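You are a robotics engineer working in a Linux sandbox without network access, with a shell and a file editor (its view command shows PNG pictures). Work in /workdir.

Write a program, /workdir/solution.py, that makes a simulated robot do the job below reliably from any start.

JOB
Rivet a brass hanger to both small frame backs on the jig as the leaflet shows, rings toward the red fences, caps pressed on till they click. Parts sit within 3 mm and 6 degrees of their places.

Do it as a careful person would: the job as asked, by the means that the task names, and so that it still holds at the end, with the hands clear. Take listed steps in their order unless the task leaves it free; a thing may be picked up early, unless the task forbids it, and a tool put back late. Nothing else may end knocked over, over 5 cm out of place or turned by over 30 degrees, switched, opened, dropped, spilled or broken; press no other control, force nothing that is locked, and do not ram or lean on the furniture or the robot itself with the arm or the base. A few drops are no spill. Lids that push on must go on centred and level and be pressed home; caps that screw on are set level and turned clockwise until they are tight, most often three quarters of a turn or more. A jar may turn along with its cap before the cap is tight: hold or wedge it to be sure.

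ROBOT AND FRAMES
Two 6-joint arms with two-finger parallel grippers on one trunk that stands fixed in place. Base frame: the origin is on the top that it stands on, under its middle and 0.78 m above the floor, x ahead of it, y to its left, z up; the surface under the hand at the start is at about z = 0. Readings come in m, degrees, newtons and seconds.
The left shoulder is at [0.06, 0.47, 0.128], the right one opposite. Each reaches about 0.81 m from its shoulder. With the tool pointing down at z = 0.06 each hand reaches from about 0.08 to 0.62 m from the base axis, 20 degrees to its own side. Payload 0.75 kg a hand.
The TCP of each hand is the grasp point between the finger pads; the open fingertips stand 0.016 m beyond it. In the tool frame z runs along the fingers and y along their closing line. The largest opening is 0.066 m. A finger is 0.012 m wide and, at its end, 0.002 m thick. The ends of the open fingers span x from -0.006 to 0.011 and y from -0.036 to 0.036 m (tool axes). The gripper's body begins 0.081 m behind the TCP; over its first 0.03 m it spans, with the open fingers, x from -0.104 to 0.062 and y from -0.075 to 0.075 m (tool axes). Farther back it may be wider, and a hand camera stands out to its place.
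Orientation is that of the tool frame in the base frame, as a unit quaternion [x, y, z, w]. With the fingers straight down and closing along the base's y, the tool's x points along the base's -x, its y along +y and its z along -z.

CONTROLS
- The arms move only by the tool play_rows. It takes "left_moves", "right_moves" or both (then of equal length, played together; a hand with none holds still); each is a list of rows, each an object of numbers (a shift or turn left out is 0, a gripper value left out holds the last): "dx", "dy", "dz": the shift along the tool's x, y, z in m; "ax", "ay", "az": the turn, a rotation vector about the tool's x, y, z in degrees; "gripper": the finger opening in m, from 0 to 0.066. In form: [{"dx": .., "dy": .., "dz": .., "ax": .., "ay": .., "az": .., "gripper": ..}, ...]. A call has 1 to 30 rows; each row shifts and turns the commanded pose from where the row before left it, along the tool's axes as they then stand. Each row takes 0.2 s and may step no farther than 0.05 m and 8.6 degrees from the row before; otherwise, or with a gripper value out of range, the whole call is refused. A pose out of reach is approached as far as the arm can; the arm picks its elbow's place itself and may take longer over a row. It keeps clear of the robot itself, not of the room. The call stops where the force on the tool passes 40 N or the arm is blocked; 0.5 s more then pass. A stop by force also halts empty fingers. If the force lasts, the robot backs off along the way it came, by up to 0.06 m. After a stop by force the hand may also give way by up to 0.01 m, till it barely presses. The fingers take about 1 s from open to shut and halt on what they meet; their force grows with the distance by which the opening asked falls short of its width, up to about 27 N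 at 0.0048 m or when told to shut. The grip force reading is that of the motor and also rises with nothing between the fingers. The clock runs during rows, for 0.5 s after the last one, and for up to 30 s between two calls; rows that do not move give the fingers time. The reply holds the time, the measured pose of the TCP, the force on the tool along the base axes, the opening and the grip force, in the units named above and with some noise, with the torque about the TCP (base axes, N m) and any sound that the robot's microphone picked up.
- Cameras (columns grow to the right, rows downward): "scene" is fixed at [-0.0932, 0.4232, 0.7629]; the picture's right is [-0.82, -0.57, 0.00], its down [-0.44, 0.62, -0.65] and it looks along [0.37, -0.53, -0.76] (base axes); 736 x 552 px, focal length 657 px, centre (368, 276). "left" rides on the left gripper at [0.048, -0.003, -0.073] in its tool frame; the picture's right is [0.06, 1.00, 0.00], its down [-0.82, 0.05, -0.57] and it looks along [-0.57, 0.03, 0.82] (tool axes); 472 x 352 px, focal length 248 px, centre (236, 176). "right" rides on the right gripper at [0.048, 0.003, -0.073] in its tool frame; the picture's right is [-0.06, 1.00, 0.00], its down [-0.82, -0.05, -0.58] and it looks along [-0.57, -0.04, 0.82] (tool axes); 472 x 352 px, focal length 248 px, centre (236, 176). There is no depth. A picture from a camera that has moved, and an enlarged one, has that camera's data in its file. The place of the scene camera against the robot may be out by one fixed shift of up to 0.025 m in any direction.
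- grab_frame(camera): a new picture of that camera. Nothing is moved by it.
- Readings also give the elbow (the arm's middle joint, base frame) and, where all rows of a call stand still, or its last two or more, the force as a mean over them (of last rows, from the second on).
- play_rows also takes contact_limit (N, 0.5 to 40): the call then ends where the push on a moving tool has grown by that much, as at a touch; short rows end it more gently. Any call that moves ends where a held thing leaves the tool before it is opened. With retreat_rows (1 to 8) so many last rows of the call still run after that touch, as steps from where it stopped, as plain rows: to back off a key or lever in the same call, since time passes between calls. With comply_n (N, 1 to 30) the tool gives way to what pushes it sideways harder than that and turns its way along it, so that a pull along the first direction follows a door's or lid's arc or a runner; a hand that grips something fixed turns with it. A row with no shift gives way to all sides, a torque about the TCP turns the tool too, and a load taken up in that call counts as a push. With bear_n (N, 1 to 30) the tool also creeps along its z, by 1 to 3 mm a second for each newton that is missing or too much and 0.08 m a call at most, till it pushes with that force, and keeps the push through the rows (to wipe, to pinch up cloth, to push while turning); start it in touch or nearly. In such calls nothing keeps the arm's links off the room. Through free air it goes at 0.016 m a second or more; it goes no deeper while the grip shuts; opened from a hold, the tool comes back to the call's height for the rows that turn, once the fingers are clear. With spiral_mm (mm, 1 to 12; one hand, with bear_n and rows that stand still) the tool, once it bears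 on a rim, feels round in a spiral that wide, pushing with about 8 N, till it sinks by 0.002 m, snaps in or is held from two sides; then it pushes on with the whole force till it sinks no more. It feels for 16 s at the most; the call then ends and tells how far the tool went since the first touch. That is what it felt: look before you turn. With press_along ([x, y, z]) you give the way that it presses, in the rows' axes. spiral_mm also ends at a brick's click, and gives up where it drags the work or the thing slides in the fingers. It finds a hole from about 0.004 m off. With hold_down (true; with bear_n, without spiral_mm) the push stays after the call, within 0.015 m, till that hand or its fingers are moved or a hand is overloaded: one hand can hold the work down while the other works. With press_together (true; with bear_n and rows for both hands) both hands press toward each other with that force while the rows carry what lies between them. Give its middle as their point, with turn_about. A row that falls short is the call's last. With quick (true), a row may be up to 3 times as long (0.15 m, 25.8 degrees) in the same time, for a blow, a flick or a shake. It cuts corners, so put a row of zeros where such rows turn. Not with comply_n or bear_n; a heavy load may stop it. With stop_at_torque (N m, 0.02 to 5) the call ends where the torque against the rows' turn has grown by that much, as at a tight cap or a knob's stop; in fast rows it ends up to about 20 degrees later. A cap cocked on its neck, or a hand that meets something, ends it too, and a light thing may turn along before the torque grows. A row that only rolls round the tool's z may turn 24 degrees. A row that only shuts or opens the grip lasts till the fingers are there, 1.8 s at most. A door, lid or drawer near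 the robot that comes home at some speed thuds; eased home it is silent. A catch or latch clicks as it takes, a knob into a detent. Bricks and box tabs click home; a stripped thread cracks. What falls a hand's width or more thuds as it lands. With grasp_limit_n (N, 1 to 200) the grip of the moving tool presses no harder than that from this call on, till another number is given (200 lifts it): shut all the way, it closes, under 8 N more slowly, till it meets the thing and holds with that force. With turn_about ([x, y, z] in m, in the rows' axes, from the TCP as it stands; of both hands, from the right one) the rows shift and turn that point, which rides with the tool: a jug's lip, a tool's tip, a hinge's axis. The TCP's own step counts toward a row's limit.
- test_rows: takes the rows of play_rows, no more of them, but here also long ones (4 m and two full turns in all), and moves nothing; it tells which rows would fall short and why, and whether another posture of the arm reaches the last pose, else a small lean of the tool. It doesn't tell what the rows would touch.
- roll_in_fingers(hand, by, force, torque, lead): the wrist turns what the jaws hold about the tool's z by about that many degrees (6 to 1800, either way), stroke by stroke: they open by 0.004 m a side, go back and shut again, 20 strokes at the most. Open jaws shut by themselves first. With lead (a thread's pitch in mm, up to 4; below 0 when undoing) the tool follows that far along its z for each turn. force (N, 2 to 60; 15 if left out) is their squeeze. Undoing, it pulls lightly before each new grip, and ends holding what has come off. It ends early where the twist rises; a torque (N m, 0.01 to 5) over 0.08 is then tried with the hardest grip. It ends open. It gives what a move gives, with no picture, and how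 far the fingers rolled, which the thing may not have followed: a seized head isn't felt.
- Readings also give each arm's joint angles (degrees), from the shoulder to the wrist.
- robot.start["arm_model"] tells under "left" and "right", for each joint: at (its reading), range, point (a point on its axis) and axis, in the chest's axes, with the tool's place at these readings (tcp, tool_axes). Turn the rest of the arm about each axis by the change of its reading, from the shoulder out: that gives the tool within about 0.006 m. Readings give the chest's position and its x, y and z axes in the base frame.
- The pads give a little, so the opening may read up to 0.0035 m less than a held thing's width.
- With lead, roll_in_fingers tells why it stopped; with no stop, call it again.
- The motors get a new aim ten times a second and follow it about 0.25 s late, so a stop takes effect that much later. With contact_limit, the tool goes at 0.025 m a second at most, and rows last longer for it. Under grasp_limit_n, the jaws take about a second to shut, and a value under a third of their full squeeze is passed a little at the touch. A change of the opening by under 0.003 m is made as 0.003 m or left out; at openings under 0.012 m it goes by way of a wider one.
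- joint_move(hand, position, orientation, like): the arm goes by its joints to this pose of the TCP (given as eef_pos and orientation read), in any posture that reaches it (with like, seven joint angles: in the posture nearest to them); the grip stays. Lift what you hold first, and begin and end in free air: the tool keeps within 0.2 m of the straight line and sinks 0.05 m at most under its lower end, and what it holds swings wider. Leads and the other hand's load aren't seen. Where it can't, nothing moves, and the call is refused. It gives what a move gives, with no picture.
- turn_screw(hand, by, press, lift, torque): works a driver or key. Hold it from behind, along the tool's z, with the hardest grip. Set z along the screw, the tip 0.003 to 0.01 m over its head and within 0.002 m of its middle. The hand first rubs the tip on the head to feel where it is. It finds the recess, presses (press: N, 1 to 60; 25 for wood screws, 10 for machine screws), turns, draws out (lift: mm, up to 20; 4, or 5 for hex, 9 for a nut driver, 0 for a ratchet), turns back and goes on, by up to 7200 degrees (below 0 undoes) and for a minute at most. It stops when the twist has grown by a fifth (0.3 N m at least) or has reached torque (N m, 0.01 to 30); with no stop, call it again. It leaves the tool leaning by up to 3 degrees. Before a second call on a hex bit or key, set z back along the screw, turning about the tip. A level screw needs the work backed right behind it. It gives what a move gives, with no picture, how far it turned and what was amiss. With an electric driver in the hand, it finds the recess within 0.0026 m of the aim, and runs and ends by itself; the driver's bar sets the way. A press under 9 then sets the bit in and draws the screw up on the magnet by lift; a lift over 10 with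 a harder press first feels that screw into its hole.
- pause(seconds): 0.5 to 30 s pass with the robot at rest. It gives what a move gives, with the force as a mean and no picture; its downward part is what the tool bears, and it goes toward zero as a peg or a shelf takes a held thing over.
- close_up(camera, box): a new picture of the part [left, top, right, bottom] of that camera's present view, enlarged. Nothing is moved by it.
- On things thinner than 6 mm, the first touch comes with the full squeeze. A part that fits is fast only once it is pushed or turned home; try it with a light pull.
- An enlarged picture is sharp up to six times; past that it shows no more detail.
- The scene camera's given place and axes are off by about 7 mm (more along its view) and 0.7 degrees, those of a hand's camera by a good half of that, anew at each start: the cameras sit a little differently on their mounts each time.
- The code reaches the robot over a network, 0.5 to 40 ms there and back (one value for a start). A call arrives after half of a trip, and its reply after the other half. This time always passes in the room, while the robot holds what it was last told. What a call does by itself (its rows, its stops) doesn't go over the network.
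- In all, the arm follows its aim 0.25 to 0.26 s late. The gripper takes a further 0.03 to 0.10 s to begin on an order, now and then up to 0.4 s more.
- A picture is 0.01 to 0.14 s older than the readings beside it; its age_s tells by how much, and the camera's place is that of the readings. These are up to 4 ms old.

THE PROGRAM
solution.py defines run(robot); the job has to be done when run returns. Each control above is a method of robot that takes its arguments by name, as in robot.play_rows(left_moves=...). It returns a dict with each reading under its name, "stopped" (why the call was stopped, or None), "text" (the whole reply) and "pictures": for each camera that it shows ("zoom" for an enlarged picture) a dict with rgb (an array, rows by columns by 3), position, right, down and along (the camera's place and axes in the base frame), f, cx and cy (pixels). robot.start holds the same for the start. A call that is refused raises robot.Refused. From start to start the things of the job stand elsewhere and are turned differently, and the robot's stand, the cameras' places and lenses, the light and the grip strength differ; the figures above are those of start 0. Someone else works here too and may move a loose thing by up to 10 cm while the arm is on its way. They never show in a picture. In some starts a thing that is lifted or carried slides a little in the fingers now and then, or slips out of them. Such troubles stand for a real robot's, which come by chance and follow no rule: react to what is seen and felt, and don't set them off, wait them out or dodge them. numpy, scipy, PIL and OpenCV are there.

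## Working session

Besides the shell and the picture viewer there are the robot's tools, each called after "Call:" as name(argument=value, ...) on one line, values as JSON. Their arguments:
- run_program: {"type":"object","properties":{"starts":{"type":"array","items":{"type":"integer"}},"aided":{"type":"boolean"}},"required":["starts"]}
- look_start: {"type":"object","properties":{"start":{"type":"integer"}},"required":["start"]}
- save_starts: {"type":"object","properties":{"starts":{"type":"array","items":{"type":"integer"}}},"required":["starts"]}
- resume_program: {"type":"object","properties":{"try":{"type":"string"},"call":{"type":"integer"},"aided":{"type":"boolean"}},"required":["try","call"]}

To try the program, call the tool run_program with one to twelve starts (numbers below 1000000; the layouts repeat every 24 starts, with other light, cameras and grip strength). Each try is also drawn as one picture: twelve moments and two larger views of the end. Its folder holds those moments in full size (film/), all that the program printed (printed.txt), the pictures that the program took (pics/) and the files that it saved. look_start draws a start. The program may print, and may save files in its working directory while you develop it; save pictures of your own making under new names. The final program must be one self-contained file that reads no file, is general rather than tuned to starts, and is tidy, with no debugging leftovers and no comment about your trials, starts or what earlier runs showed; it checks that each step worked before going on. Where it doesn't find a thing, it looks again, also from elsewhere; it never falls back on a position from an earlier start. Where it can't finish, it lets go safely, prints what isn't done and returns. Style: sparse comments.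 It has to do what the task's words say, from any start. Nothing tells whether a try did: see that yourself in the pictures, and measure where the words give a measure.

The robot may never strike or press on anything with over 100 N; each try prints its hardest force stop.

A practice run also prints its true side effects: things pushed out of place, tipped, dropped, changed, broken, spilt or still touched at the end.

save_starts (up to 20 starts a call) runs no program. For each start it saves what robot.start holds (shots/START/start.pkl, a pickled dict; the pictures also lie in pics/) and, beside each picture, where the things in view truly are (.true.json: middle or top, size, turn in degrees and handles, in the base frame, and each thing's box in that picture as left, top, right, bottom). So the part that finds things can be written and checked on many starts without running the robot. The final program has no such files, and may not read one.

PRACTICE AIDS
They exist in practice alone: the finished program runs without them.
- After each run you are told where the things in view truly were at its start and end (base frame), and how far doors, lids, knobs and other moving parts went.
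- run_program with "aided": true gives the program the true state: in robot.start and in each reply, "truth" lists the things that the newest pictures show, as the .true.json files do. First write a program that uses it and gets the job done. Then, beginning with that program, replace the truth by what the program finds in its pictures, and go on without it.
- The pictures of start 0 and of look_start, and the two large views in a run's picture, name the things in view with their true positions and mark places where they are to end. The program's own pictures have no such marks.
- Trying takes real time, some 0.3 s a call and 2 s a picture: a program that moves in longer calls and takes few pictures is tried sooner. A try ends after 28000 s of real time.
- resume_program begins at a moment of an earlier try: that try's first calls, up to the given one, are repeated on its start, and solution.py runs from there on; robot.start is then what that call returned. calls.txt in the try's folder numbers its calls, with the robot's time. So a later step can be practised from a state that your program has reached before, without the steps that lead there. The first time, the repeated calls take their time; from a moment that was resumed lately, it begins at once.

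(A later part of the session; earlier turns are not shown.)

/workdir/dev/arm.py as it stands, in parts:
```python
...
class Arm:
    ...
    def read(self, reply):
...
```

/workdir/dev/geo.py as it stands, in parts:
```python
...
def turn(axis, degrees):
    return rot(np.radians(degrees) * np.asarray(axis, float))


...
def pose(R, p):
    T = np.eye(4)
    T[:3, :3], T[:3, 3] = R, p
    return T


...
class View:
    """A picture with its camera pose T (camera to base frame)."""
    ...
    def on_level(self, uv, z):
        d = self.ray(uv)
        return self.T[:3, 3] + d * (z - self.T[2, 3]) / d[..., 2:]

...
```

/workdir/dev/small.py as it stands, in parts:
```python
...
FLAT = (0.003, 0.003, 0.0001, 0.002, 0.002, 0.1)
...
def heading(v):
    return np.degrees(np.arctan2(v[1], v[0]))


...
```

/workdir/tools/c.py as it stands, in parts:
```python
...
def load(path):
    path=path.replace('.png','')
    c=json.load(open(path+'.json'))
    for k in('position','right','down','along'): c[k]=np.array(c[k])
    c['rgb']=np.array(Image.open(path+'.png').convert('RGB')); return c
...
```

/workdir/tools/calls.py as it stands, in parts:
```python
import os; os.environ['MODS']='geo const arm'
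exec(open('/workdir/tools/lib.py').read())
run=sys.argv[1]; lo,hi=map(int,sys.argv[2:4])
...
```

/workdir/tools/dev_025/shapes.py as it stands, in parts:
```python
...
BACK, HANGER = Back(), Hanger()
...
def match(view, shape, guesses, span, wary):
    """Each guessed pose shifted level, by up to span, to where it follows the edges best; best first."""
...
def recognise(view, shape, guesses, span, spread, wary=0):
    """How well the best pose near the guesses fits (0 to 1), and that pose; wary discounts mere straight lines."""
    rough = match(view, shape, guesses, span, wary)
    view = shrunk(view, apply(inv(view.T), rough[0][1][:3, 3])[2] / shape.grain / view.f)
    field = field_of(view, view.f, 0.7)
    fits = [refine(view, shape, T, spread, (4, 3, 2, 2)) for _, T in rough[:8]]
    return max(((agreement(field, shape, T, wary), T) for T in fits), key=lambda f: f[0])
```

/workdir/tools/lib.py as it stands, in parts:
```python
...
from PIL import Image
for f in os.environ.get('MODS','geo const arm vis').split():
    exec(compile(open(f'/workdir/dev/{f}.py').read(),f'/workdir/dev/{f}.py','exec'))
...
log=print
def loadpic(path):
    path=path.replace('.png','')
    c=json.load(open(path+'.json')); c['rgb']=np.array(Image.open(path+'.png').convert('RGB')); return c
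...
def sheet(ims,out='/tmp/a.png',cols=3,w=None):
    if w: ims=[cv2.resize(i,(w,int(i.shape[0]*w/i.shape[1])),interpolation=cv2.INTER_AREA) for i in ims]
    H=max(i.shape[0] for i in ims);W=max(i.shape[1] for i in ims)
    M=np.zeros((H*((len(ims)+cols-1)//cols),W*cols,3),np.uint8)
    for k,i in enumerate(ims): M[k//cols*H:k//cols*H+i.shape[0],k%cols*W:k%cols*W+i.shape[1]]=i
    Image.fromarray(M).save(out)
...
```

View /workdir/runs/027_start205/film.png

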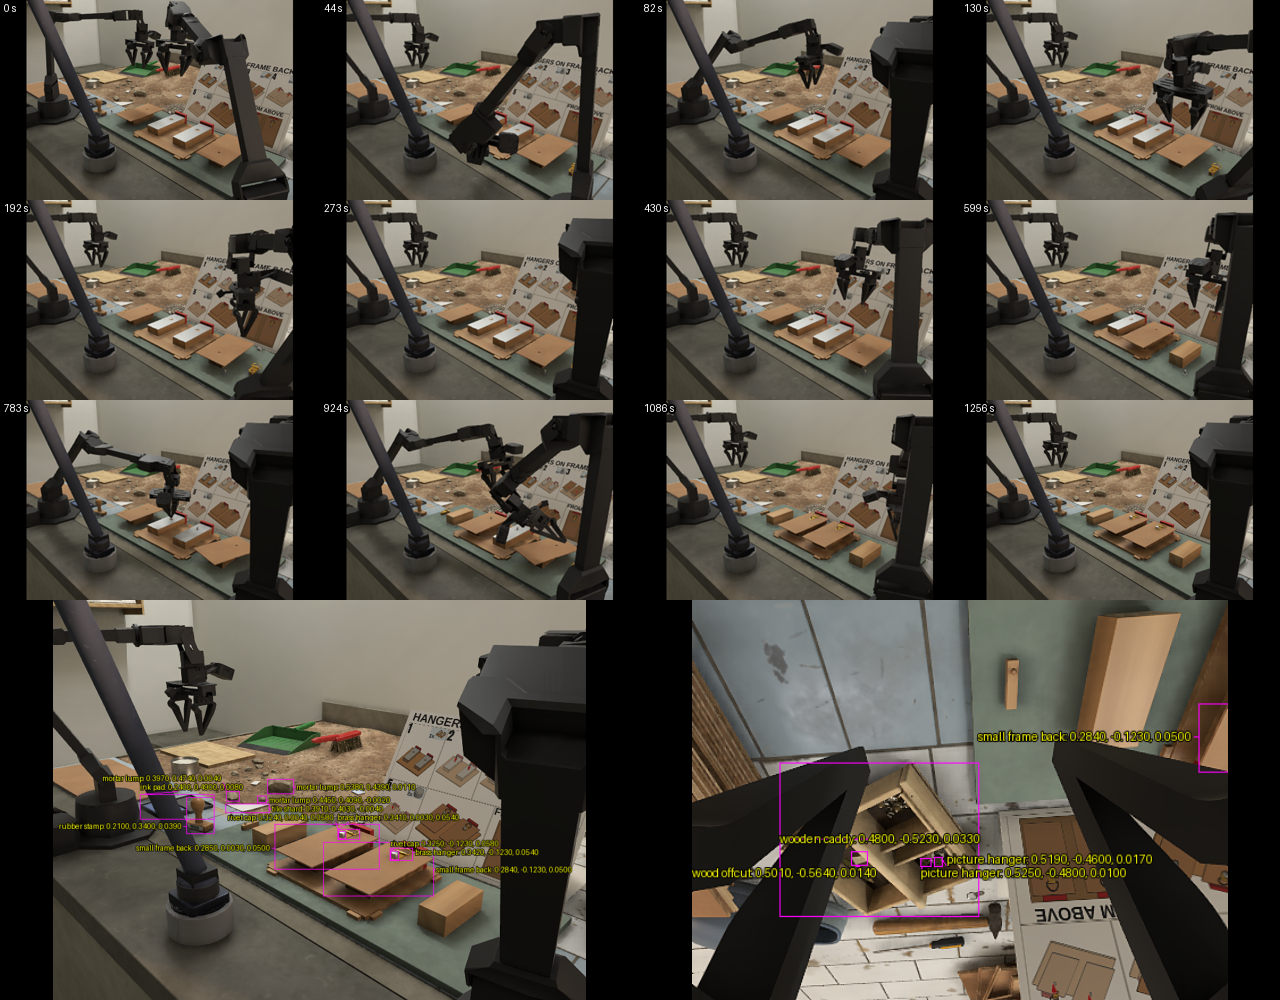

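Call:
run_program(starts=[212,213,214,215,216,217,218,219,220,221,222,223])

```text
start 212: the program ran to its end; ended at 1054 s after 569 calls; force stops 0; side effects: none; picture: runs/028_start212/film.png
truly, at the start (base frame, m): press rivet middle [0.159, 0.236, 0.019], turned 38.0 degrees; small frame back middle [0.285, 0.145, 0.05], turned -90.0 degrees; brass hanger middle [0.284, 0.242, 0.027], turned -90.0 degrees; small frame back middle [0.285, -0.265, 0.05], turned 90.0 degrees; brass hanger middle [0.283, -0.362, 0.027], turned -90.0 degrees; rivet cap middle [0.356, 0.308, 0.0], turned 1.0 degrees; rivet cap middle [0.413, -0.042, 0.017], turned 34.0 degrees; riveting jig middle [0.285, -0.06, 0.035], turned -90.0 degrees; riveting board middle [0.285, -0.06, 0.024], turned -90.0 degrees; rubber stamp middle [0.21, 0.34, 0.039], turned -75.0 degrees; riveting leaflet middle [0.54, -0.16, 0.133], turned -90.0 degrees; tile shard middle [0.391, 0.403, -0.004], turned -90.0 degrees; mortar crumb middle [0.437, 0.209, -0.004], turned -90.0 degrees; tile shard middle [0.512, 0.117, -0.004], turned -90.0 degrees; mortar lump middle [0.445, 0.409, -0.002], turned -90.0 degrees; mortar lump middle [0.397, 0.474, 0.004], turned -90.0 degrees
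truly, at the end (base frame, m): small frame back middle [0.284, 0.003, 0.05], turned -89.0 degrees; brass hanger middle [0.341, 0.004, 0.054], turned -91.0 degrees; small frame back middle [0.284, -0.123, 0.05], turned -90.0 degrees; brass hanger middle [0.341, -0.124, 0.054], turned -90.0 degrees; rivet cap middle [0.324, 0.004, 0.058], turned 73.0 degrees; rivet cap middle [0.324, -0.124, 0.058], turned -87.0 degrees; rubber stamp middle [0.21, 0.34, 0.039], turned -75.0 degrees; ink pad middle [0.24, 0.49, 0.008], turned -90.0 degrees; tile shard middle [0.391, 0.403, -0.004], turned -90.0 degrees; mortar lump middle [0.397, 0.474, 0.004], turned -90.0 degrees; mortar lump middle [0.445, 0.409, -0.002], turned -90.0 degrees; wooden caddy middle [0.48, -0.523, 0.033], turned -66.0 degrees; picture hanger middle [0.519, -0.46, 0.017], turned -90.0 degrees; picture hanger middle [0.525, -0.48, 0.01], turned -138.0 degrees; wood offcut middle [0.501, -0.564, 0.014], turned -78.0 degrees; mortar lump middle [0.538, 0.439, 0.011], turned -90.0 degrees

start 213: the program ran to its end; ended at 816 s after 460 calls; force stops 0; side effects: none; picture: runs/028_start213/film.png
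truly, at the start (base frame, m): press rivet middle [0.336, 0.205, 0.019], turned -137.0 degrees; small frame back middle [0.285, 0.145, 0.05], turned -90.0 degrees; brass hanger middle [0.284, 0.242, 0.027], turned -90.0 degrees; press rivet middle [0.22, -0.386, 0.019], turned 61.0 degrees; small frame back middle [0.285, -0.265, 0.05], turned 90.0 degrees; brass hanger middle [0.283, -0.362, 0.027], turned -90.0 degrees; rivet cap middle [0.415, 0.175, 0.017], turned -70.0 degrees; rivet cap middle [0.402, -0.222, 0.017], turned -102.0 degrees; riveting jig middle [0.285, -0.06, 0.035], turned -90.0 degrees; riveting board middle [0.285, -0.06, 0.024], turned -90.0 degrees; riveting leaflet middle [0.54, -0.16, 0.133], turned -90.0 degrees; rubber stamp middle [0.21, 0.34, 0.039], turned -75.0 degrees; mortar crumb middle [0.437, 0.209, -0.004], turned -90.0 degrees; tile shard middle [0.391, 0.403, -0.004], turned -90.0 degrees; tile shard middle [0.512, 0.117, -0.004], turned -90.0 degrees; ink pad middle [0.24, 0.49, 0.008], turned -90.0 degrees
truly, at the end (base frame, m): small frame back middle [0.285, 0.003, 0.05], turned -89.0 degrees; brass hanger middle [0.341, 0.004, 0.054], turned -90.0 degrees; small frame back middle [0.285, -0.123, 0.05], turned -90.0 degrees; brass hanger middle [0.342, -0.124, 0.054], turned -89.0 degrees; rivet cap middle [0.325, 0.004, 0.058], turned -100.0 degrees; rivet cap middle [0.325, -0.124, 0.058], turned -101.0 degrees; wooden caddy middle [0.48, -0.523, 0.033], turned -66.0 degrees; picture hanger middle [0.519, -0.46, 0.017], turned -90.0 degrees; picture hanger middle [0.525, -0.48, 0.01], turned -138.0 degrees; wood offcut middle [0.501, -0.564, 0.014], turned -78.0 degrees; pencil stub middle [0.537, -0.582,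 0.01], turned 119.0 degrees; riveting leaflet middle [0.54, -0.16, 0.133], turned -90.0 degrees; riveting jig middle [0.285, -0.06, 0.035], turned -90.0 degrees; riveting board middle [0.285, -0.06, 0.024], turned -90.0 degrees; picture hanger middle [0.622, -0.404, 0.002], turned -144.0 degrees

start 214: the program ran to its end; ended at 869 s after 497 calls; force stops 0; side effects: none; picture: runs/028_start214/film.png
truly, at the start (base frame, m): press rivet middle [0.337, 0.252, 0.019], turned 94.0 degrees; small frame back middle [0.285, 0.145, 0.05], turned -90.0 degrees; brass hanger middle [0.284, 0.242, 0.027], turned -90.0 degrees; press rivet middle [0.305, -0.462, 0.007], turned 70.0 degrees; small frame back middle [0.285, -0.265, 0.05], turned 90.0 degrees; brass hanger middle [0.283, -0.362, 0.027], turned -90.0 degrees; rivet cap middle [0.386, 0.214, 0.017], turned -47.0 degrees; rivet cap middle [0.392, -0.361, 0.017], turned -113.0 degrees; riveting jig middle [0.285, -0.06, 0.035], turned -90.0 degrees; riveting board middle [0.285, -0.06, 0.024], turned -90.0 degrees; riveting leaflet middle [0.54, -0.16, 0.133], turned -90.0 degrees; mortar crumb middle [0.437, 0.209, -0.004], turned -90.0 degrees; rubber stamp middle [0.21, 0.34, 0.039], turned -75.0 degrees; tile shard middle [0.391, 0.403, -0.004], turned -90.0 degrees; tile shard middle [0.512, 0.117, -0.004], turned -90.0 degrees; mortar lump middle [0.445, 0.409, -0.002], turned -90.0 degrees
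truly, at the end (base frame, m): small frame back middle [0.284, 0.002, 0.05], turned -89.0 degrees; brass hanger middle [0.341, 0.004, 0.054], turned -90.0 degrees; small frame back middle [0.285, -0.123, 0.05], turned -91.0 degrees; brass hanger middle [0.341, -0.124, 0.054], turned -90.0 degrees; rivet cap middle [0.324, 0.003, 0.058], turned -61.0 degrees; rivet cap middle [0.324, -0.124, 0.058], turned -84.0 degrees; rubber stamp middle [0.21, 0.34, 0.039], turned -75.0 degrees; ink pad middle [0.24, 0.49, 0.008], turned -90.0 degrees; tile shard middle [0.391, 0.403, -0.004], turned -90.0 degrees; wooden caddy middle [0.48, -0.523, 0.033], turned -66.0 degrees; picture hanger middle [0.5, -0.447, 0.013], turned 147.0 degrees; picture hanger middle [0.519, -0.46, 0.017], turned -90.0 degrees; wire spool middle [0.459, -0.592, 0.015], turned -70.0 degrees; picture hanger middle [0.525, -0.48, 0.01], turned -138.0 degrees; wood offcut middle [0.501, -0.564, 0.014], turned -78.0 degrees; mortar crumb middle [0.437, 0.209, -0.004], turned -90.0 degrees

start 215: the program ran to its end; ended at 1556 s after 897 calls; force stops 0; side effects: none; picture: runs/028_start215/film.png
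truly, at the start (base frame, m): press rivet middle [0.151, 0.158, 0.019], turned -140.0 degrees; small frame back middle [0.285, 0.145, 0.05], turned -90.0 degrees; brass hanger middle [0.284, 0.242, 0.027], turned -90.0 degrees; press rivet middle [0.124, -0.213, 0.005], turned -89.0 degrees; small frame back middle [0.285, -0.265, 0.05], turned 90.0 degrees; brass hanger middle [0.283, -0.362, 0.027], turned -90.0 degrees; rivet cap middle [0.424, 0.17, 0.017], turned 50.0 degrees; rivet cap middle [0.409, -0.298, 0.017], turned 176.0 degrees; riveting jig middle [0.285, -0.06, 0.035], turned -90.0 degrees; riveting board middle [0.285, -0.06, 0.024], turned -90.0 degrees; riveting leaflet middle [0.54, -0.16, 0.133], turned -90.0 degrees; rubber stamp middle [0.21, 0.34, 0.039], turned -75.0 degrees; mortar crumb middle [0.437, 0.209, -0.004], turned -90.0 degrees; tile shard middle [0.512, 0.117, -0.004], turned -90.0 degrees; tile shard middle [0.391, 0.403, -0.004], turned -90.0 degrees; mortar lump middle [0.445, 0.409, -0.002], turned -90.0 degrees
truly, at the end (base frame, m): small frame back middle [0.284, 0.003, 0.05], turned -89.0 degrees; brass hanger middle [0.341, 0.004, 0.054], turned -91.0 degrees; small frame back middle [0.285, -0.123, 0.05], turned -89.0 degrees; brass hanger middle [0.341, -0.125, 0.054], turned -95.0 degrees; rivet cap middle [0.325, 0.004, 0.058], turned 36.0 degrees; rivet cap middle [0.325, -0.123, 0.058], turned 145.0 degrees; rubber stamp middle [0.21, 0.34, 0.039], turned -75.0 degrees; ink pad middle [0.24, 0.49, 0.008], turned -90.0 degrees; tile shard middle [0.391, 0.403, -0.004], turned -90.0 degrees; mortar lump middle [0.445, 0.409, -0.002], turned -90.0 degrees; wooden caddy middle [0.48, -0.523, 0.033], turned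 -66.0 degrees; picture hanger middle [0.519, -0.46, 0.017], turned -90.0 degrees; picture hanger middle [0.525, -0.48, 0.01], turned -138.0 degrees; mortar crumb middle [0.437, 0.209, -0.004], turned -90.0 degrees; wood offcut middle [0.501, -0.564, 0.014], turned -78.0 degrees; pencil stub middle [0.537, -0.582, 0.01], turned 119.0 degrees
the rivet is no longer where it was

start 216: the program ran to its end; ended at 1011 s after 534 calls; force stops 0; side effects: none; picture: runs/028_start216/film.png
truly, at the start (base frame, m): press rivet middle [0.117, 0.177, 0.005], turned 89.0 degrees; small frame back middle [0.285, 0.145, 0.05], turned -90.0 degrees; brass hanger middle [0.284, 0.242, 0.027], turned -90.0 degrees; press rivet middle [0.184, -0.428, 0.005], turned 1.0 degrees; small frame back middle [0.285, -0.265, 0.05], turned 90.0 degrees; brass hanger middle [0.283, -0.362, 0.027], turned -90.0 degrees; rivet cap middle [0.355, 0.085, 0.017], turned -70.0 degrees; riveting jig middle [0.285, -0.06, 0.035], turned -90.0 degrees; riveting board middle [0.285, -0.06, 0.024], turned -90.0 degrees; mortar crumb middle [0.437, 0.209, -0.004], turned -90.0 degrees; rubber stamp middle [0.21, 0.34, 0.039], turned -75.0 degrees; tile shard middle [0.391, 0.403, -0.004], turned -90.0 degrees; riveting leaflet middle [0.54, -0.16, 0.133], turned -90.0 degrees; mortar lump middle [0.445, 0.409, -0.002], turned -90.0 degrees; tile shard middle [0.512, 0.117, -0.004], turned -90.0 degrees; mortar lump middle [0.397, 0.474, 0.004], turned -90.0 degrees
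truly, at the end (base frame, m): small frame back middle [0.284, 0.003, 0.05], turned -89.0 degrees; brass hanger middle [0.341, 0.004, 0.054], turned -91.0 degrees; small frame back middle [0.284, -0.123, 0.05], turned -90.0 degrees; brass hanger middle [0.341, -0.123, 0.054], turned -89.0 degrees; rivet cap middle [0.324, 0.004, 0.058], turned -39.0 degrees; rivet cap middle [0.324, -0.124, 0.058], turned 115.0 degrees; rubber stamp middle [0.21, 0.34, 0.039], turned -75.0 degrees; ink pad middle [0.24, 0.49, 0.008], turned -90.0 degrees; tile shard middle [0.391, 0.403, -0.004], turned -90.0 degrees; wooden caddy middle [0.48, -0.523, 0.033], turned -66.0 degrees; picture hanger ring middle [0.506, -0.457, 0.02], turned to 26.2 degrees (shut 0.0, open 100.0); picture hanger middle [0.519, -0.46, 0.017], turned -90.0 degrees; wire spool middle [0.459, -0.592, 0.015], turned -70.0 degrees; picture hanger middle [0.525, -0.48, 0.01], turned -138.0 degrees; wood offcut middle [0.501, -0.564, 0.014], turned -78.0 degrees; pencil stub middle [0.537, -0.582, 0.01], turned 119.0 degrees
truly, parts that move: picture hanger ring turns from 0 (shut) to 100 (open) degrees: 26.2 at the start, 26.2 to 26.2 on the way, 26.2 at the end

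start 217: the program ran to its end; ended at 942 s after 516 calls; force stops 0; side effects: none; picture: runs/028_start217/film.png
truly, at the start (base frame, m): press rivet middle [0.339, 0.313, 0.007], turned -129.0 degrees; small frame back middle [0.285, 0.145, 0.05], turned -90.0 degrees; brass hanger middle [0.284, 0.242, 0.027], turned -90.0 degrees; press rivet middle [0.162, -0.315, 0.019], turned 125.0 degrees; small frame back middle [0.285, -0.265, 0.05], turned 90.0 degrees; brass hanger middle [0.283, -0.362, 0.027], turned -90.0 degrees; rivet cap middle [0.442, 0.225, -0.002], turned 89.0 degrees; riveting jig middle [0.285, -0.06, 0.035], turned -90.0 degrees; riveting board middle [0.285, -0.06, 0.024], turned -90.0 degrees; riveting leaflet middle [0.54, -0.16, 0.133], turned -90.0 degrees; tile shard middle [0.512, 0.117, -0.004], turned -90.0 degrees; rubber stamp middle [0.21, 0.34, 0.039], turned -75.0 degrees; mortar crumb middle [0.437, 0.202, -0.004], turned -101.0 degrees; tile shard middle [0.391, 0.403, -0.004], turned -90.0 degrees; mortar lump middle [0.445, 0.409, -0.002], turned -90.0 degrees; mortar lump middle [0.397, 0.474, 0.004], turned -90.0 degrees
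truly, at the end (base frame, m): small frame back middle [0.284, 0.003, 0.05], turned -89.0 degrees; brass hanger middle [0.341, 0.004, 0.054], turned -89.0 degrees; small frame back middle [0.284, -0.123, 0.05], turned -90.0 degrees; brass hanger middle [0.341, -0.125, 0.054], turned -90.0 degrees; rivet cap middle [0.324, 0.004, 0.058], turned 81.0 degrees; rivet cap middle [0.325, -0.124, 0.058], turned -87.0 degrees; rubber stamp middle [0.21, 0.34, 0.039], turned -75.0 degrees; ink pad middle [0.24, 0.49, 0.008], turned -90.0 degrees; tile shard middle [0.391, 0.403, -0.004], turned -90.0 degrees; wooden caddy middle [0.48, -0.523, 0.033], turned -66.0 degrees; picture hanger middle [0.519, -0.46, 0.017], turned -90.0 degrees; wire spool middle [0.459, -0.592, 0.015], turned -70.0 degrees; picture hanger middle [0.525, -0.48, 0.01], turned -138.0 degrees; mortar crumb middle [0.437, 0.202, -0.004], turned -101.0 degrees; wood offcut middle [0.501, -0.564, 0.014], turned -78.0 degrees; pencil stub middle [0.537, -0.582, 0.01], turned 119.0 degrees
the rivet is no longer where it was

start 218: the program ran to its end; ended at 1000 s after 595 calls; force stops 0; side effects: none; picture: runs/028_start218/film.png
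truly, at the start (base frame, m): press rivet middle [0.309, 0.083, 0.019], turned 169.0 degrees; small frame back middle [0.285, 0.145, 0.05], turned -90.0 degrees; brass hanger middle [0.284, 0.242, 0.027], turned -90.0 degrees; press rivet middle [0.173, -0.232, 0.019], turned -21.0 degrees; small frame back middle [0.285, -0.265, 0.05], turned 90.0 degrees; brass hanger middle [0.283, -0.362, 0.027], turned -90.0 degrees; rivet cap middle [0.4, 0.096, 0.017], turned 156.0 degrees; rivet cap middle [0.393, -0.232, 0.017], turned -161.0 degrees; riveting jig middle [0.285, -0.06, 0.035], turned -90.0 degrees; mortar crumb middle [0.437, 0.209, -0.004], turned -90.0 degrees; riveting board middle [0.285, -0.06, 0.024], turned -90.0 degrees; tile shard middle [0.512, 0.117, -0.004], turned -90.0 degrees; riveting leaflet middle [0.54, -0.16, 0.133], turned -90.0 degrees; tile shard middle [0.391, 0.403, -0.004], turned -90.0 degrees; mortar lump middle [0.397, 0.474, 0.004], turned -90.0 degrees; mortar lump middle [0.538, 0.439, 0.011], turned -90.0 degrees
truly, at the end (base frame, m): small frame back middle [0.285, 0.003, 0.05], turned -90.0 degrees; brass hanger middle [0.342, 0.004, 0.054], turned -90.0 degrees; small frame back middle [0.284, -0.123, 0.05], turned -91.0 degrees; brass hanger middle [0.341, -0.124, 0.054], turned -90.0 degrees; rivet cap middle [0.325, 0.004, 0.058], turned 76.0 degrees; rivet cap middle [0.324, -0.124, 0.058], turned -147.0 degrees; tile shard middle [0.391, 0.403, -0.004], turned -90.0 degrees; wooden caddy middle [0.48, -0.523, 0.033], turned -66.0 degrees; picture hanger middle [0.519, -0.46, 0.017], turned -90.0 degrees; wire spool middle [0.459, -0.592, 0.015], turned -70.0 degrees; picture hanger middle [0.525, -0.48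, 0.01], turned -138.0 degrees; mortar crumb middle [0.437, 0.209, -0.004], turned -90.0 degrees; wood offcut middle [0.501, -0.564, 0.014], turned -78.0 degrees; pencil stub middle [0.537, -0.582, 0.01], turned 119.0 degrees; riveting leaflet middle [0.54, -0.16, 0.133], turned -90.0 degrees; riveting jig middle [0.285, -0.06, 0.035], turned -90.0 degrees
the cap is no longer where it was

start 219: the program ran to its end; ended at 860 s after 464 calls; force stops 0; side effects: none; picture: runs/028_start219/film.png
truly, at the start (base frame, m): press rivet middle [0.176, 0.218, 0.019], turned 78.0 degrees; small frame back middle [0.285, 0.145, 0.05], turned -90.0 degrees; brass hanger middle [0.284, 0.242, 0.027], turned -90.0 degrees; press rivet middle [0.208, -0.418, 0.007], turned -84.0 degrees; small frame back middle [0.285, -0.265, 0.05], turned 90.0 degrees; brass hanger middle [0.283, -0.362, 0.027], turned -90.0 degrees; rivet cap middle [0.454, 0.124, 0.0], turned 76.0 degrees; rivet cap middle [0.403, -0.273, 0.017], turned 106.0 degrees; riveting jig middle [0.285, -0.06, 0.035], turned -90.0 degrees; riveting board middle [0.285, -0.06, 0.024], turned -90.0 degrees; rubber stamp middle [0.21, 0.34, 0.039], turned -75.0 degrees; mortar crumb middle [0.437, 0.209, -0.004], turned -90.0 degrees; riveting leaflet middle [0.54, -0.16, 0.133], turned -90.0 degrees; tile shard middle [0.391, 0.403, -0.004], turned -90.0 degrees; tile shard middle [0.512, 0.117, -0.004], turned -90.0 degrees; mortar lump middle [0.397, 0.474, 0.004], turned -90.0 degrees
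truly, at the end (base frame, m): small frame back middle [0.284, 0.003, 0.05], turned -89.0 degrees; brass hanger middle [0.341, 0.004, 0.054], turned -90.0 degrees; small frame back middle [0.284, -0.124, 0.05], turned -90.0 degrees; brass hanger middle [0.341, -0.124, 0.054], turned -90.0 degrees; rivet cap middle [0.324, 0.004, 0.058], turned 56.0 degrees; rivet cap middle [0.325, -0.124, 0.058], turned 123.0 degrees; rubber stamp middle [0.21, 0.34, 0.039], turned -75.0 degrees; ink pad middle [0.24, 0.49, 0.008], turned -90.0 degrees; tile shard middle [0.391, 0.403, -0.004], turned -90.0 degrees; mortar lump middle [0.397, 0.474, 0.004], turned -90.0 degrees; mortar lump middle [0.445, 0.409, -0.002], turned -90.0 degrees; wooden caddy middle [0.48, -0.523, 0.033], turned -66.0 degrees; picture hanger middle [0.519, -0.46, 0.017], turned -90.0 degrees; picture hanger middle [0.525, -0.48, 0.01], turned -138.0 degrees; mortar crumb middle [0.437, 0.209, -0.004], turned -90.0 degrees; wood offcut middle [0.501, -0.564, 0.014], turned -78.0 degrees

start 220: the program ran to its end; ended at 1328 s after 787 calls; force stops 0; side effects: none; picture: runs/028_start220/film.png
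truly, at the start (base frame, m): press rivet middle [0.149, 0.245, 0.019], turned -111.0 degrees; small frame back middle [0.285, 0.145, 0.05], turned -90.0 degrees; brass hanger middle [0.284, 0.242, 0.027], turned -90.0 degrees; press rivet middle [0.273, -0.461, 0.007], turned -125.0 degrees; small frame back middle [0.285, -0.265, 0.05], turned 90.0 degrees; brass hanger middle [0.283, -0.362, 0.027], turned -90.0 degrees; rivet cap middle [0.416, -0.029, 0.017], turned -6.0 degrees; rivet cap middle [0.412, -0.253, 0.017], turned -10.0 degrees; riveting jig middle [0.285, -0.06, 0.035], turned -90.0 degrees; riveting board middle [0.285, -0.06, 0.024], turned -90.0 degrees; riveting leaflet middle [0.54, -0.16, 0.133], turned -90.0 degrees; mortar crumb middle [0.437, 0.209, -0.004], turned -90.0 degrees; rubber stamp middle [0.21, 0.34, 0.039], turned -75.0 degrees; tile shard middle [0.512, 0.117, -0.004], turned -90.0 degrees; tile shard middle [0.391, 0.403, -0.004], turned -90.0 degrees; mortar lump middle [0.445, 0.409, -0.002], turned -90.0 degrees
truly, at the end (base frame, m): small frame back middle [0.284, 0.003, 0.05], turned -90.0 degrees; brass hanger middle [0.341, 0.004, 0.054], turned -90.0 degrees; small frame back middle [0.285, -0.122, 0.05], turned -90.0 degrees; brass hanger middle [0.342, -0.124, 0.054], turned -91.0 degrees; rivet cap middle [0.325, 0.003, 0.058], turned -125.0 degrees; rivet cap middle [0.325, -0.123, 0.058], turned -100.0 degrees; rubber stamp middle [0.21, 0.34, 0.039], turned -75.0 degrees; ink pad middle [0.24, 0.49, 0.008], turned -90.0 degrees; tile shard middle [0.391, 0.403, -0.004], turned -90.0 degrees; mortar lump middle [0.397, 0.474, 0.004], turned -90.0 degrees; mortar lump middle [0.445, 0.409, -0.002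], turned -90.0 degrees; wooden caddy middle [0.48, -0.523, 0.033], turned -66.0 degrees; picture hanger middle [0.519, -0.46, 0.017], turned -90.0 degrees; picture hanger middle [0.525, -0.48, 0.01], turned -138.0 degrees; wood offcut middle [0.501, -0.564, 0.014], turned -78.0 degrees; pencil stub middle [0.537, -0.582, 0.01], turned 119.0 degrees
the rivet is no longer where it was

start 221: the program ran to its end; ended at 793 s after 438 calls; force stops 0; side effects: none; picture: runs/028_start221/film.png
truly, at the start (base frame, m): press rivet middle [0.2, 0.205, 0.019], turned -170.0 degrees; small frame back middle [0.285, 0.145, 0.05], turned -90.0 degrees; brass hanger middle [0.284, 0.242, 0.027], turned -90.0 degrees; press rivet middle [0.135, -0.163, 0.007], turned 107.0 degrees; small frame back middle [0.285, -0.265, 0.05], turned 90.0 degrees; brass hanger middle [0.283, -0.362, 0.027], turned -90.0 degrees; rivet cap middle [0.395, 0.147, 0.017], turned 37.0 degrees; rivet cap middle [0.395, -0.305, 0.017], turned -115.0 degrees; riveting jig middle [0.285, -0.06, 0.035], turned -90.0 degrees; riveting board middle [0.285, -0.06, 0.024], turned -90.0 degrees; riveting leaflet middle [0.54, -0.16, 0.133], turned -90.0 degrees; mortar crumb middle [0.437, 0.209, -0.004], turned -90.0 degrees; rubber stamp middle [0.21, 0.34, 0.039], turned -75.0 degrees; tile shard middle [0.512, 0.117, -0.004], turned -90.0 degrees; tile shard middle [0.391, 0.403, -0.004], turned -90.0 degrees; mortar lump middle [0.397, 0.474, 0.004], turned -90.0 degrees
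truly, at the end (base frame, m): small frame back middle [0.284, 0.003, 0.05], turned -90.0 degrees; brass hanger middle [0.341, 0.003, 0.054], turned -92.0 degrees; small frame back middle [0.284, -0.123, 0.05], turned -90.0 degrees; brass hanger middle [0.341, -0.124, 0.054], turned -90.0 degrees; rivet cap middle [0.325, 0.004, 0.058], turned 22.0 degrees; rivet cap middle [0.325, -0.123, 0.058], turned -100.0 degrees; rubber stamp middle [0.21, 0.34, 0.039], turned -75.0 degrees; tile shard middle [0.391, 0.403, -0.004], turned -90.0 degrees; wooden caddy middle [0.48, -0.523, 0.033], turned -66.0 degrees; picture hanger middle [0.519, -0.46, 0.017], turned -90.0 degrees; wire spool middle [0.459, -0.592, 0.015], turned -70.0 degrees; mortar crumb middle [0.437, 0.209, -0.004], turned -90.0 degrees; wood offcut middle [0.501, -0.564, 0.014], turned -78.0 degrees; pencil stub middle [0.537, -0.582, 0.01], turned 119.0 degrees; riveting leaflet middle [0.54, -0.16, 0.133], turned -90.0 degrees; riveting jig middle [0.285, -0.06, 0.035], turned -90.0 degrees

start 222: the program ran to its end; ended at 907 s after 487 calls; force stops 0; side effects: none; picture: runs/028_start222/film.png
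truly, at the start (base frame, m): press rivet middle [0.283, 0.3, 0.005], turned 92.0 degrees; small frame back middle [0.285, 0.145, 0.05], turned -90.0 degrees; brass hanger middle [0.284, 0.242, 0.027], turned -90.0 degrees; small frame back middle [0.285, -0.265, 0.05], turned 90.0 degrees; brass hanger middle [0.284, -0.362, 0.027], turned -90.0 degrees; rivet cap middle [0.39, 0.143, 0.017], turned 68.0 degrees; rivet cap middle [0.401, -0.299, 0.017], turned 128.0 degrees; riveting jig middle [0.285, -0.06, 0.035], turned -90.0 degrees; riveting board middle [0.285, -0.06, 0.024], turned -90.0 degrees; mortar crumb middle [0.437, 0.209, -0.004], turned -90.0 degrees; rubber stamp middle [0.21, 0.34, 0.039], turned -75.0 degrees; tile shard middle [0.391, 0.403, -0.004], turned -90.0 degrees; riveting leaflet middle [0.54, -0.16, 0.133], turned -90.0 degrees; tile shard middle [0.512, 0.118, -0.004], turned -90.0 degrees; mortar lump middle [0.397, 0.474, 0.004], turned -90.0 degrees; mortar lump middle [0.538, 0.439, 0.011], turned -90.0 degrees
truly, at the end (base frame, m): small frame back middle [0.284, 0.003, 0.05], turned -89.0 degrees; brass hanger middle [0.341, 0.005, 0.054], turned -88.0 degrees; small frame back middle [0.284, -0.123, 0.05], turned -90.0 degrees; brass hanger middle [0.341, -0.124, 0.054], turned -90.0 degrees; rivet cap middle [0.324, 0.004, 0.058], turned 54.0 degrees; rivet cap middle [0.324, -0.124, 0.058], turned 127.0 degrees; rubber stamp middle [0.21, 0.34, 0.039], turned -75.0 degrees; tile shard middle [0.391, 0.403, -0.004], turned -90.0 degrees; mortar lump middle [0.397, 0.474, 0.004], turned -90.0 degrees; mortar lump middle [0.445, 0.409, -0.002], turned -90.0 degrees; wooden caddy middle [0.48, -0.523, 0.033], turned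 -65.0 degrees; picture hanger middle [0.519, -0.459, 0.017], turned -90.0 degrees; picture hanger middle [0.525, -0.48, 0.01], turned -138.0 degrees; wood offcut middle [0.501, -0.564, 0.014], turned -78.0 degrees; mortar crumb middle [0.437, 0.209, -0.004], turned -90.0 degrees; pencil stub middle [0.538, -0.582, 0.01], turned 119.0 degrees

start 223: the program ran to its end; ended at 944 s after 519 calls; force stops 0; side effects: none; picture: runs/028_start223/film.png
truly, at the start (base frame, m): press rivet middle [0.197, 0.021, 0.019], turned 74.0 degrees; small frame back middle [0.335, 0.145, 0.05], turned -90.0 degrees; brass hanger middle [0.334, 0.242, 0.027], turned -90.0 degrees; press rivet middle [0.201, -0.099, 0.019], turned -51.0 degrees; small frame back middle [0.335, -0.265, 0.05], turned 90.0 degrees; brass hanger middle [0.333, -0.362, 0.027], turned -90.0 degrees; rivet cap middle [0.484, 0.087, 0.005], turned -95.0 degrees; rivet cap middle [0.405, -0.208, 0.017], turned 82.0 degrees; riveting jig middle [0.335, -0.06, 0.035], turned -90.0 degrees; riveting board middle [0.335, -0.06, 0.024], turned -90.0 degrees; mortar crumb middle [0.487, 0.209, -0.004], turned -90.0 degrees; rubber stamp middle [0.26, 0.34, 0.039], turned -75.0 degrees; tile shard middle [0.562, 0.117, -0.004], turned -90.0 degrees; riveting leaflet middle [0.59, -0.16, 0.133], turned -90.0 degrees; tile shard middle [0.441, 0.403, -0.004], turned -90.0 degrees; ink pad middle [0.29, 0.49, 0.008], turned -90.0 degrees
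truly, at the end (base frame, m): small frame back middle [0.334, 0.003, 0.05], turned -89.0 degrees; brass hanger middle [0.392, 0.004, 0.054], turned -91.0 degrees; small frame back middle [0.334, -0.125, 0.05], turned -90.0 degrees; brass hanger middle [0.391, -0.125, 0.054], turned -91.0 degrees; rivet cap middle [0.375, 0.004, 0.058], turned -157.0 degrees; rivet cap middle [0.374, -0.124, 0.058], turned 51.0 degrees; rubber stamp middle [0.26, 0.34, 0.039], turned -75.0 degrees; ink pad middle [0.29, 0.49, 0.008], turned -90.0 degrees; tile shard middle [0.441, 0.403, -0.004], turned -90.0 degrees; mortar lump middle [0.447, 0.474, 0.004], turned -90.0 degrees; mortar lump middle [0.495, 0.409, -0.002], turned -90.0 degrees; wooden caddy middle [0.53, -0.523, 0.033], turned -66.0 degrees; picture hanger middle [0.535, -0.472, 0.012], turned -125.0 degrees; picture hanger ring middle [0.542, -0.461, 0.011], turned to -6.7 degrees (shut 0.0, open 100.0); picture hanger middle [0.55, -0.447, 0.013], turned 147.0 degrees; picture hanger ring middle [0.554, -0.472, 0.021], turned to 29.6 degrees (shut 0.0, open 100.0)
truly, parts that move: picture hanger ring turns from 0 (shut) to 100 (open) degrees: -6.7 at the start, -6.7 to 26.2 on the way, 26.2 at the end; picture hanger ring turns from 0 (shut) to 100 (open) degrees: -6.7 at the start, -6.7 to -6.7 on the way, -6.7 at the end; picture hanger ring turns from 0 (shut) to 100 (open) degrees: 29.6 at the start, 29.6 to 29.6 on the way, 29.6 at the end
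the rivet is no longer where it was
```

```bash
cd /workdir; python3 - <<'E'
import glob,re,pickle,numpy as np
def unp(p):
    out=[]
    with open(p,'rb') as f:
        while True:
            try: out.append(pickle.load(f))
            except EOFError: return out
rows=[]
for d in sorted(glob.glob('runs/02[456]_*')):
    L=open(d+'/log.txt').read().splitlines(); R=unp(d+'/record.pkl')
    side=None; seen={}
    for l in L:
        m=re.match(r'\[(\d+)\] ----- (\w+) (-?1)',l)
        if m: act,side=m[2],int(m[3])
        m=re.match(r'\[(\d+)\] inspect hanger (\S+) \[(.*?)\] \[(.*?)\]',l)
        if m and float(m[2])>0.35: seen[side]=(int(m[1]),float(m[4].split()[2]))
    for s,(n,yaw) in seen.items():
        tr=[]
        for i in range(n,len(R)):
            for o in R[i][2].get('truth') or []:
                if o['name']=='brass hanger' and abs(o['centre'][1]+0.06-s*0.064)<0.006 and o['centre'][2]>0.05: tr.append(o['yaw']+90)
        if tr and abs(tr[0])<30: rows.append((d[5:],s,yaw,tr[0],tr[-1]))
A=np.array([r[2:] for r in rows]); print(len(A),'seen-true sd',np.std(A[:,0]-A[:,1]).round(2),'placed sd',A[:,1].std().round(2),'later change sd',(A[:,2]-A[:,1]).std().round(2))
for r in rows:
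    if max(abs(r[3]),abs(r[4]))>=2: print(r)
E
```

```text
56 seen-true sd 0.3 placed sd 0.76 later change sd 0.83
('024_start13', -1, -1.35, -1.0, -2.0)
('024_start2', 1, -2.0, -2.0, -2.0)
('024_start4', 1, -2.33, -2.0, -4.0)
('024_start6', 1, 0.53, 1.0, 2.0)
('025_start25', 1, -1.14, 0.0, -2.0)
('025_start28', -1, -1.35, -1.0, -2.0)
('025_start35', -1, 0.02, 0.0, -2.0)
('025_start43', -1, -0.36, 0.0, -2.0)
('025_start44', 1, -0.45, 0.0, -2.0)
('026_start103', -1, -0.28, 0.0, -2.0)
('026_start104', -1, 2.17, 3.0, 3.0)
```

```bash
cd /workdir; cat > /tmp/t.py <<'E'
import os,glob; os.environ['MODS']='geo const arm vis'
exec(open('/workdir/tools/lib.py').read())
ims=[]
for run in ('028_start215','027_start207'):
    F=sorted([f for f in glob.glob(f'/workdir/runs/{run}/pics/*zoom*.png')],key=lambda f:int(f.split('/')[-1].split('_')[0]))
    out=[]
    for f in F:
        c=json.load(open(f.replace('.png','.json')))
        im=np.array(Image.open(f).convert('RGB')); h=cv2.cvtColor(im,cv2.COLOR_RGB2HSV)
        brass=((h[...,0]>19)&(h[...,0]<30)&(h[...,1]>150)).mean()
        if brass>0.02 and c['position'][1]<-0.07 and c['position'][1]>-0.25: out.append((f,im))
    print(run,[f.split('/')[-1][:4] for f,_ in out])
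    for f,im in out[-10:]:
        im=im.copy(); cv2.putText(im,run[9:]+' '+f.split('/')[-1][:4],(5,30),0,1,(255,255,255),2); ims.append(im)
sheet(ims,cols=5,w=340)
E
python3 /tmp/t.py
```

```text
028_start215 ['833_', '858_', '859_', '875_', '878_', '897_']
027_start207 ['386_', '393_', '398_', '423_', '424_', '432_', '437_', '440_', '452_']
```

View /tmp/a.png

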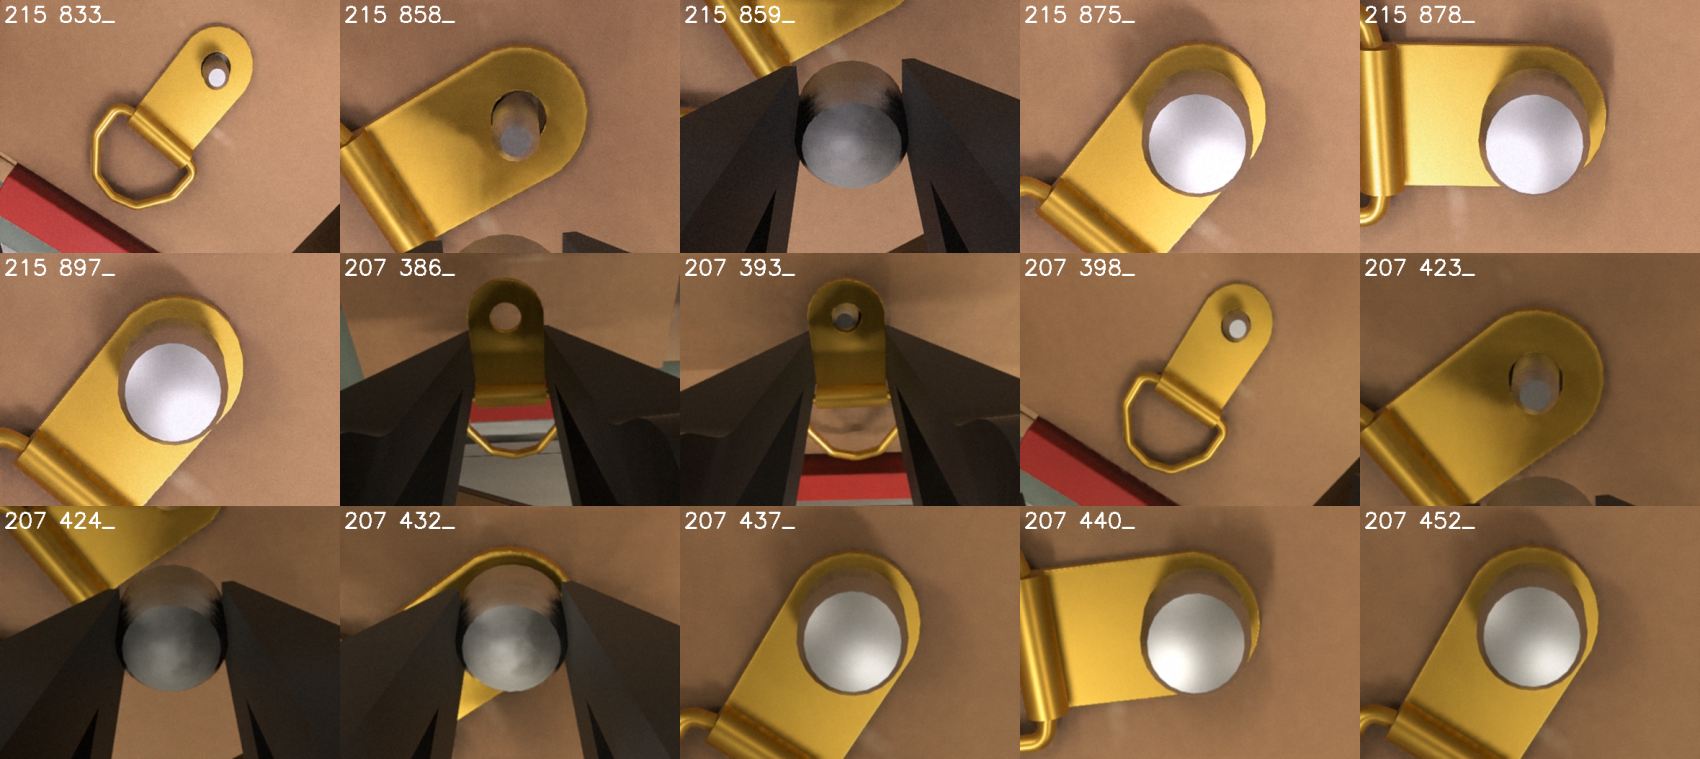

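```bash
cd /workdir; cat > /tmp/t.py <<'E'
import os,glob; os.environ['MODS']='geo const arm vis shapes plan small'
exec(open('/workdir/tools/lib.py').read())
for run,ns in (('028_start215',(833,875,897)),('027_start207',(398,437,452))):
    for n in ns:
        v=View(loadpic(glob.glob(f'/workdir/runs/{run}/pics/{n}_*zoom*.png')[0]))
        best=[]
        for z in np.arange(0.035,0.066,0.003):
            C=v.on_level(v.c,z)-(0.017*X if n==ns[0] else 0)
            best.append(recognise(v,HANGER,[pose(turn(Z,a),C) for a in range(-12,13,3)],0.006,FLAT))
        s,T=max(best,key=lambda b:b[0]); print(run,n,round(s,2),round(heading(T[:3,0]),1),'cam yaw',round(heading(v.T[:3,0]),1))
E
OMP_NUM_THREADS=1 python3 /tmp/t.py
python3 - <<'E'
import glob,re,pickle,numpy as np
def unp(p):
    out=[]
    with open(p,'rb') as f:
        while True:
            try: out.append(pickle.load(f))
            except EOFError: return out
A=[]
for d in sorted(glob.glob('/workdir/runs/02[456]_*')):
    L=open(d+'/log.txt').read().splitlines(); R=unp(d+'/record.pkl')
    marks={}
    for l in L:
        m=re.match(r'\[(\d+)\] ----- (\w+) (-?1)',l)
        if m: marks.setdefault((m[2],int(m[3])),int(m[1]))
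    for s in (1,-1):
        if ('press_cap',s) not in marks: continue
        def yaw(n):
            for i in range(n,0,-1):
                for o in R[i][2].get('truth') or []:
                    if o['name']=='brass hanger' and abs(o['centre'][1]+0.06-s*0.064)<0.006 and o['centre'][2]>0.05: return o['yaw']+90
        y=[yaw(marks['set_cap',s]),yaw(marks['press_cap',s]),yaw(len(R)-1)]
        if abs(y[0])<30: A.append(y)
A=np.array(A); print('cap placing',np.unique(A[:,1]-A[:,0],return_counts=True),'press',np.unique(A[:,2]-A[:,1],return_counts=True))
E
```

```text
028_start215 833 0.01 -9.5 cam yaw 123.9
028_start215 875 0.0 -12.0 cam yaw 124.3
028_start215 897 0.0 -12.0 cam yaw 124.1
027_start207 398 0.01 3.0 cam yaw 126.0
027_start207 437 0.0 -12.0 cam yaw 126.0
027_start207 452 0.0 -12.0 cam yaw 126.0
cap placing (array([-1.,  0.,  1.]), array([ 6, 46,  4])) press (array([-2., -1.,  0.,  1.]), array([ 5,  9, 38,  4]))
```

```bash
cd /workdir; sed -i 's/v.on_level(v.c,z)/v.on_level(v.size\/2,z)/' /tmp/t.py; OMP_NUM_THREADS=1 python3 /tmp/t.py
```

```text
028_start215 833 0.66 -7.6 cam yaw 123.9
028_start215 875 0.53 -7.1 cam yaw 124.3
028_start215 897 0.54 -7.5 cam yaw 124.1
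027_start207 398 0.64 1.1 cam yaw 126.0
027_start207 437 0.53 2.5 cam yaw 126.0
027_start207 452 0.51 3.2 cam yaw 126.0
```

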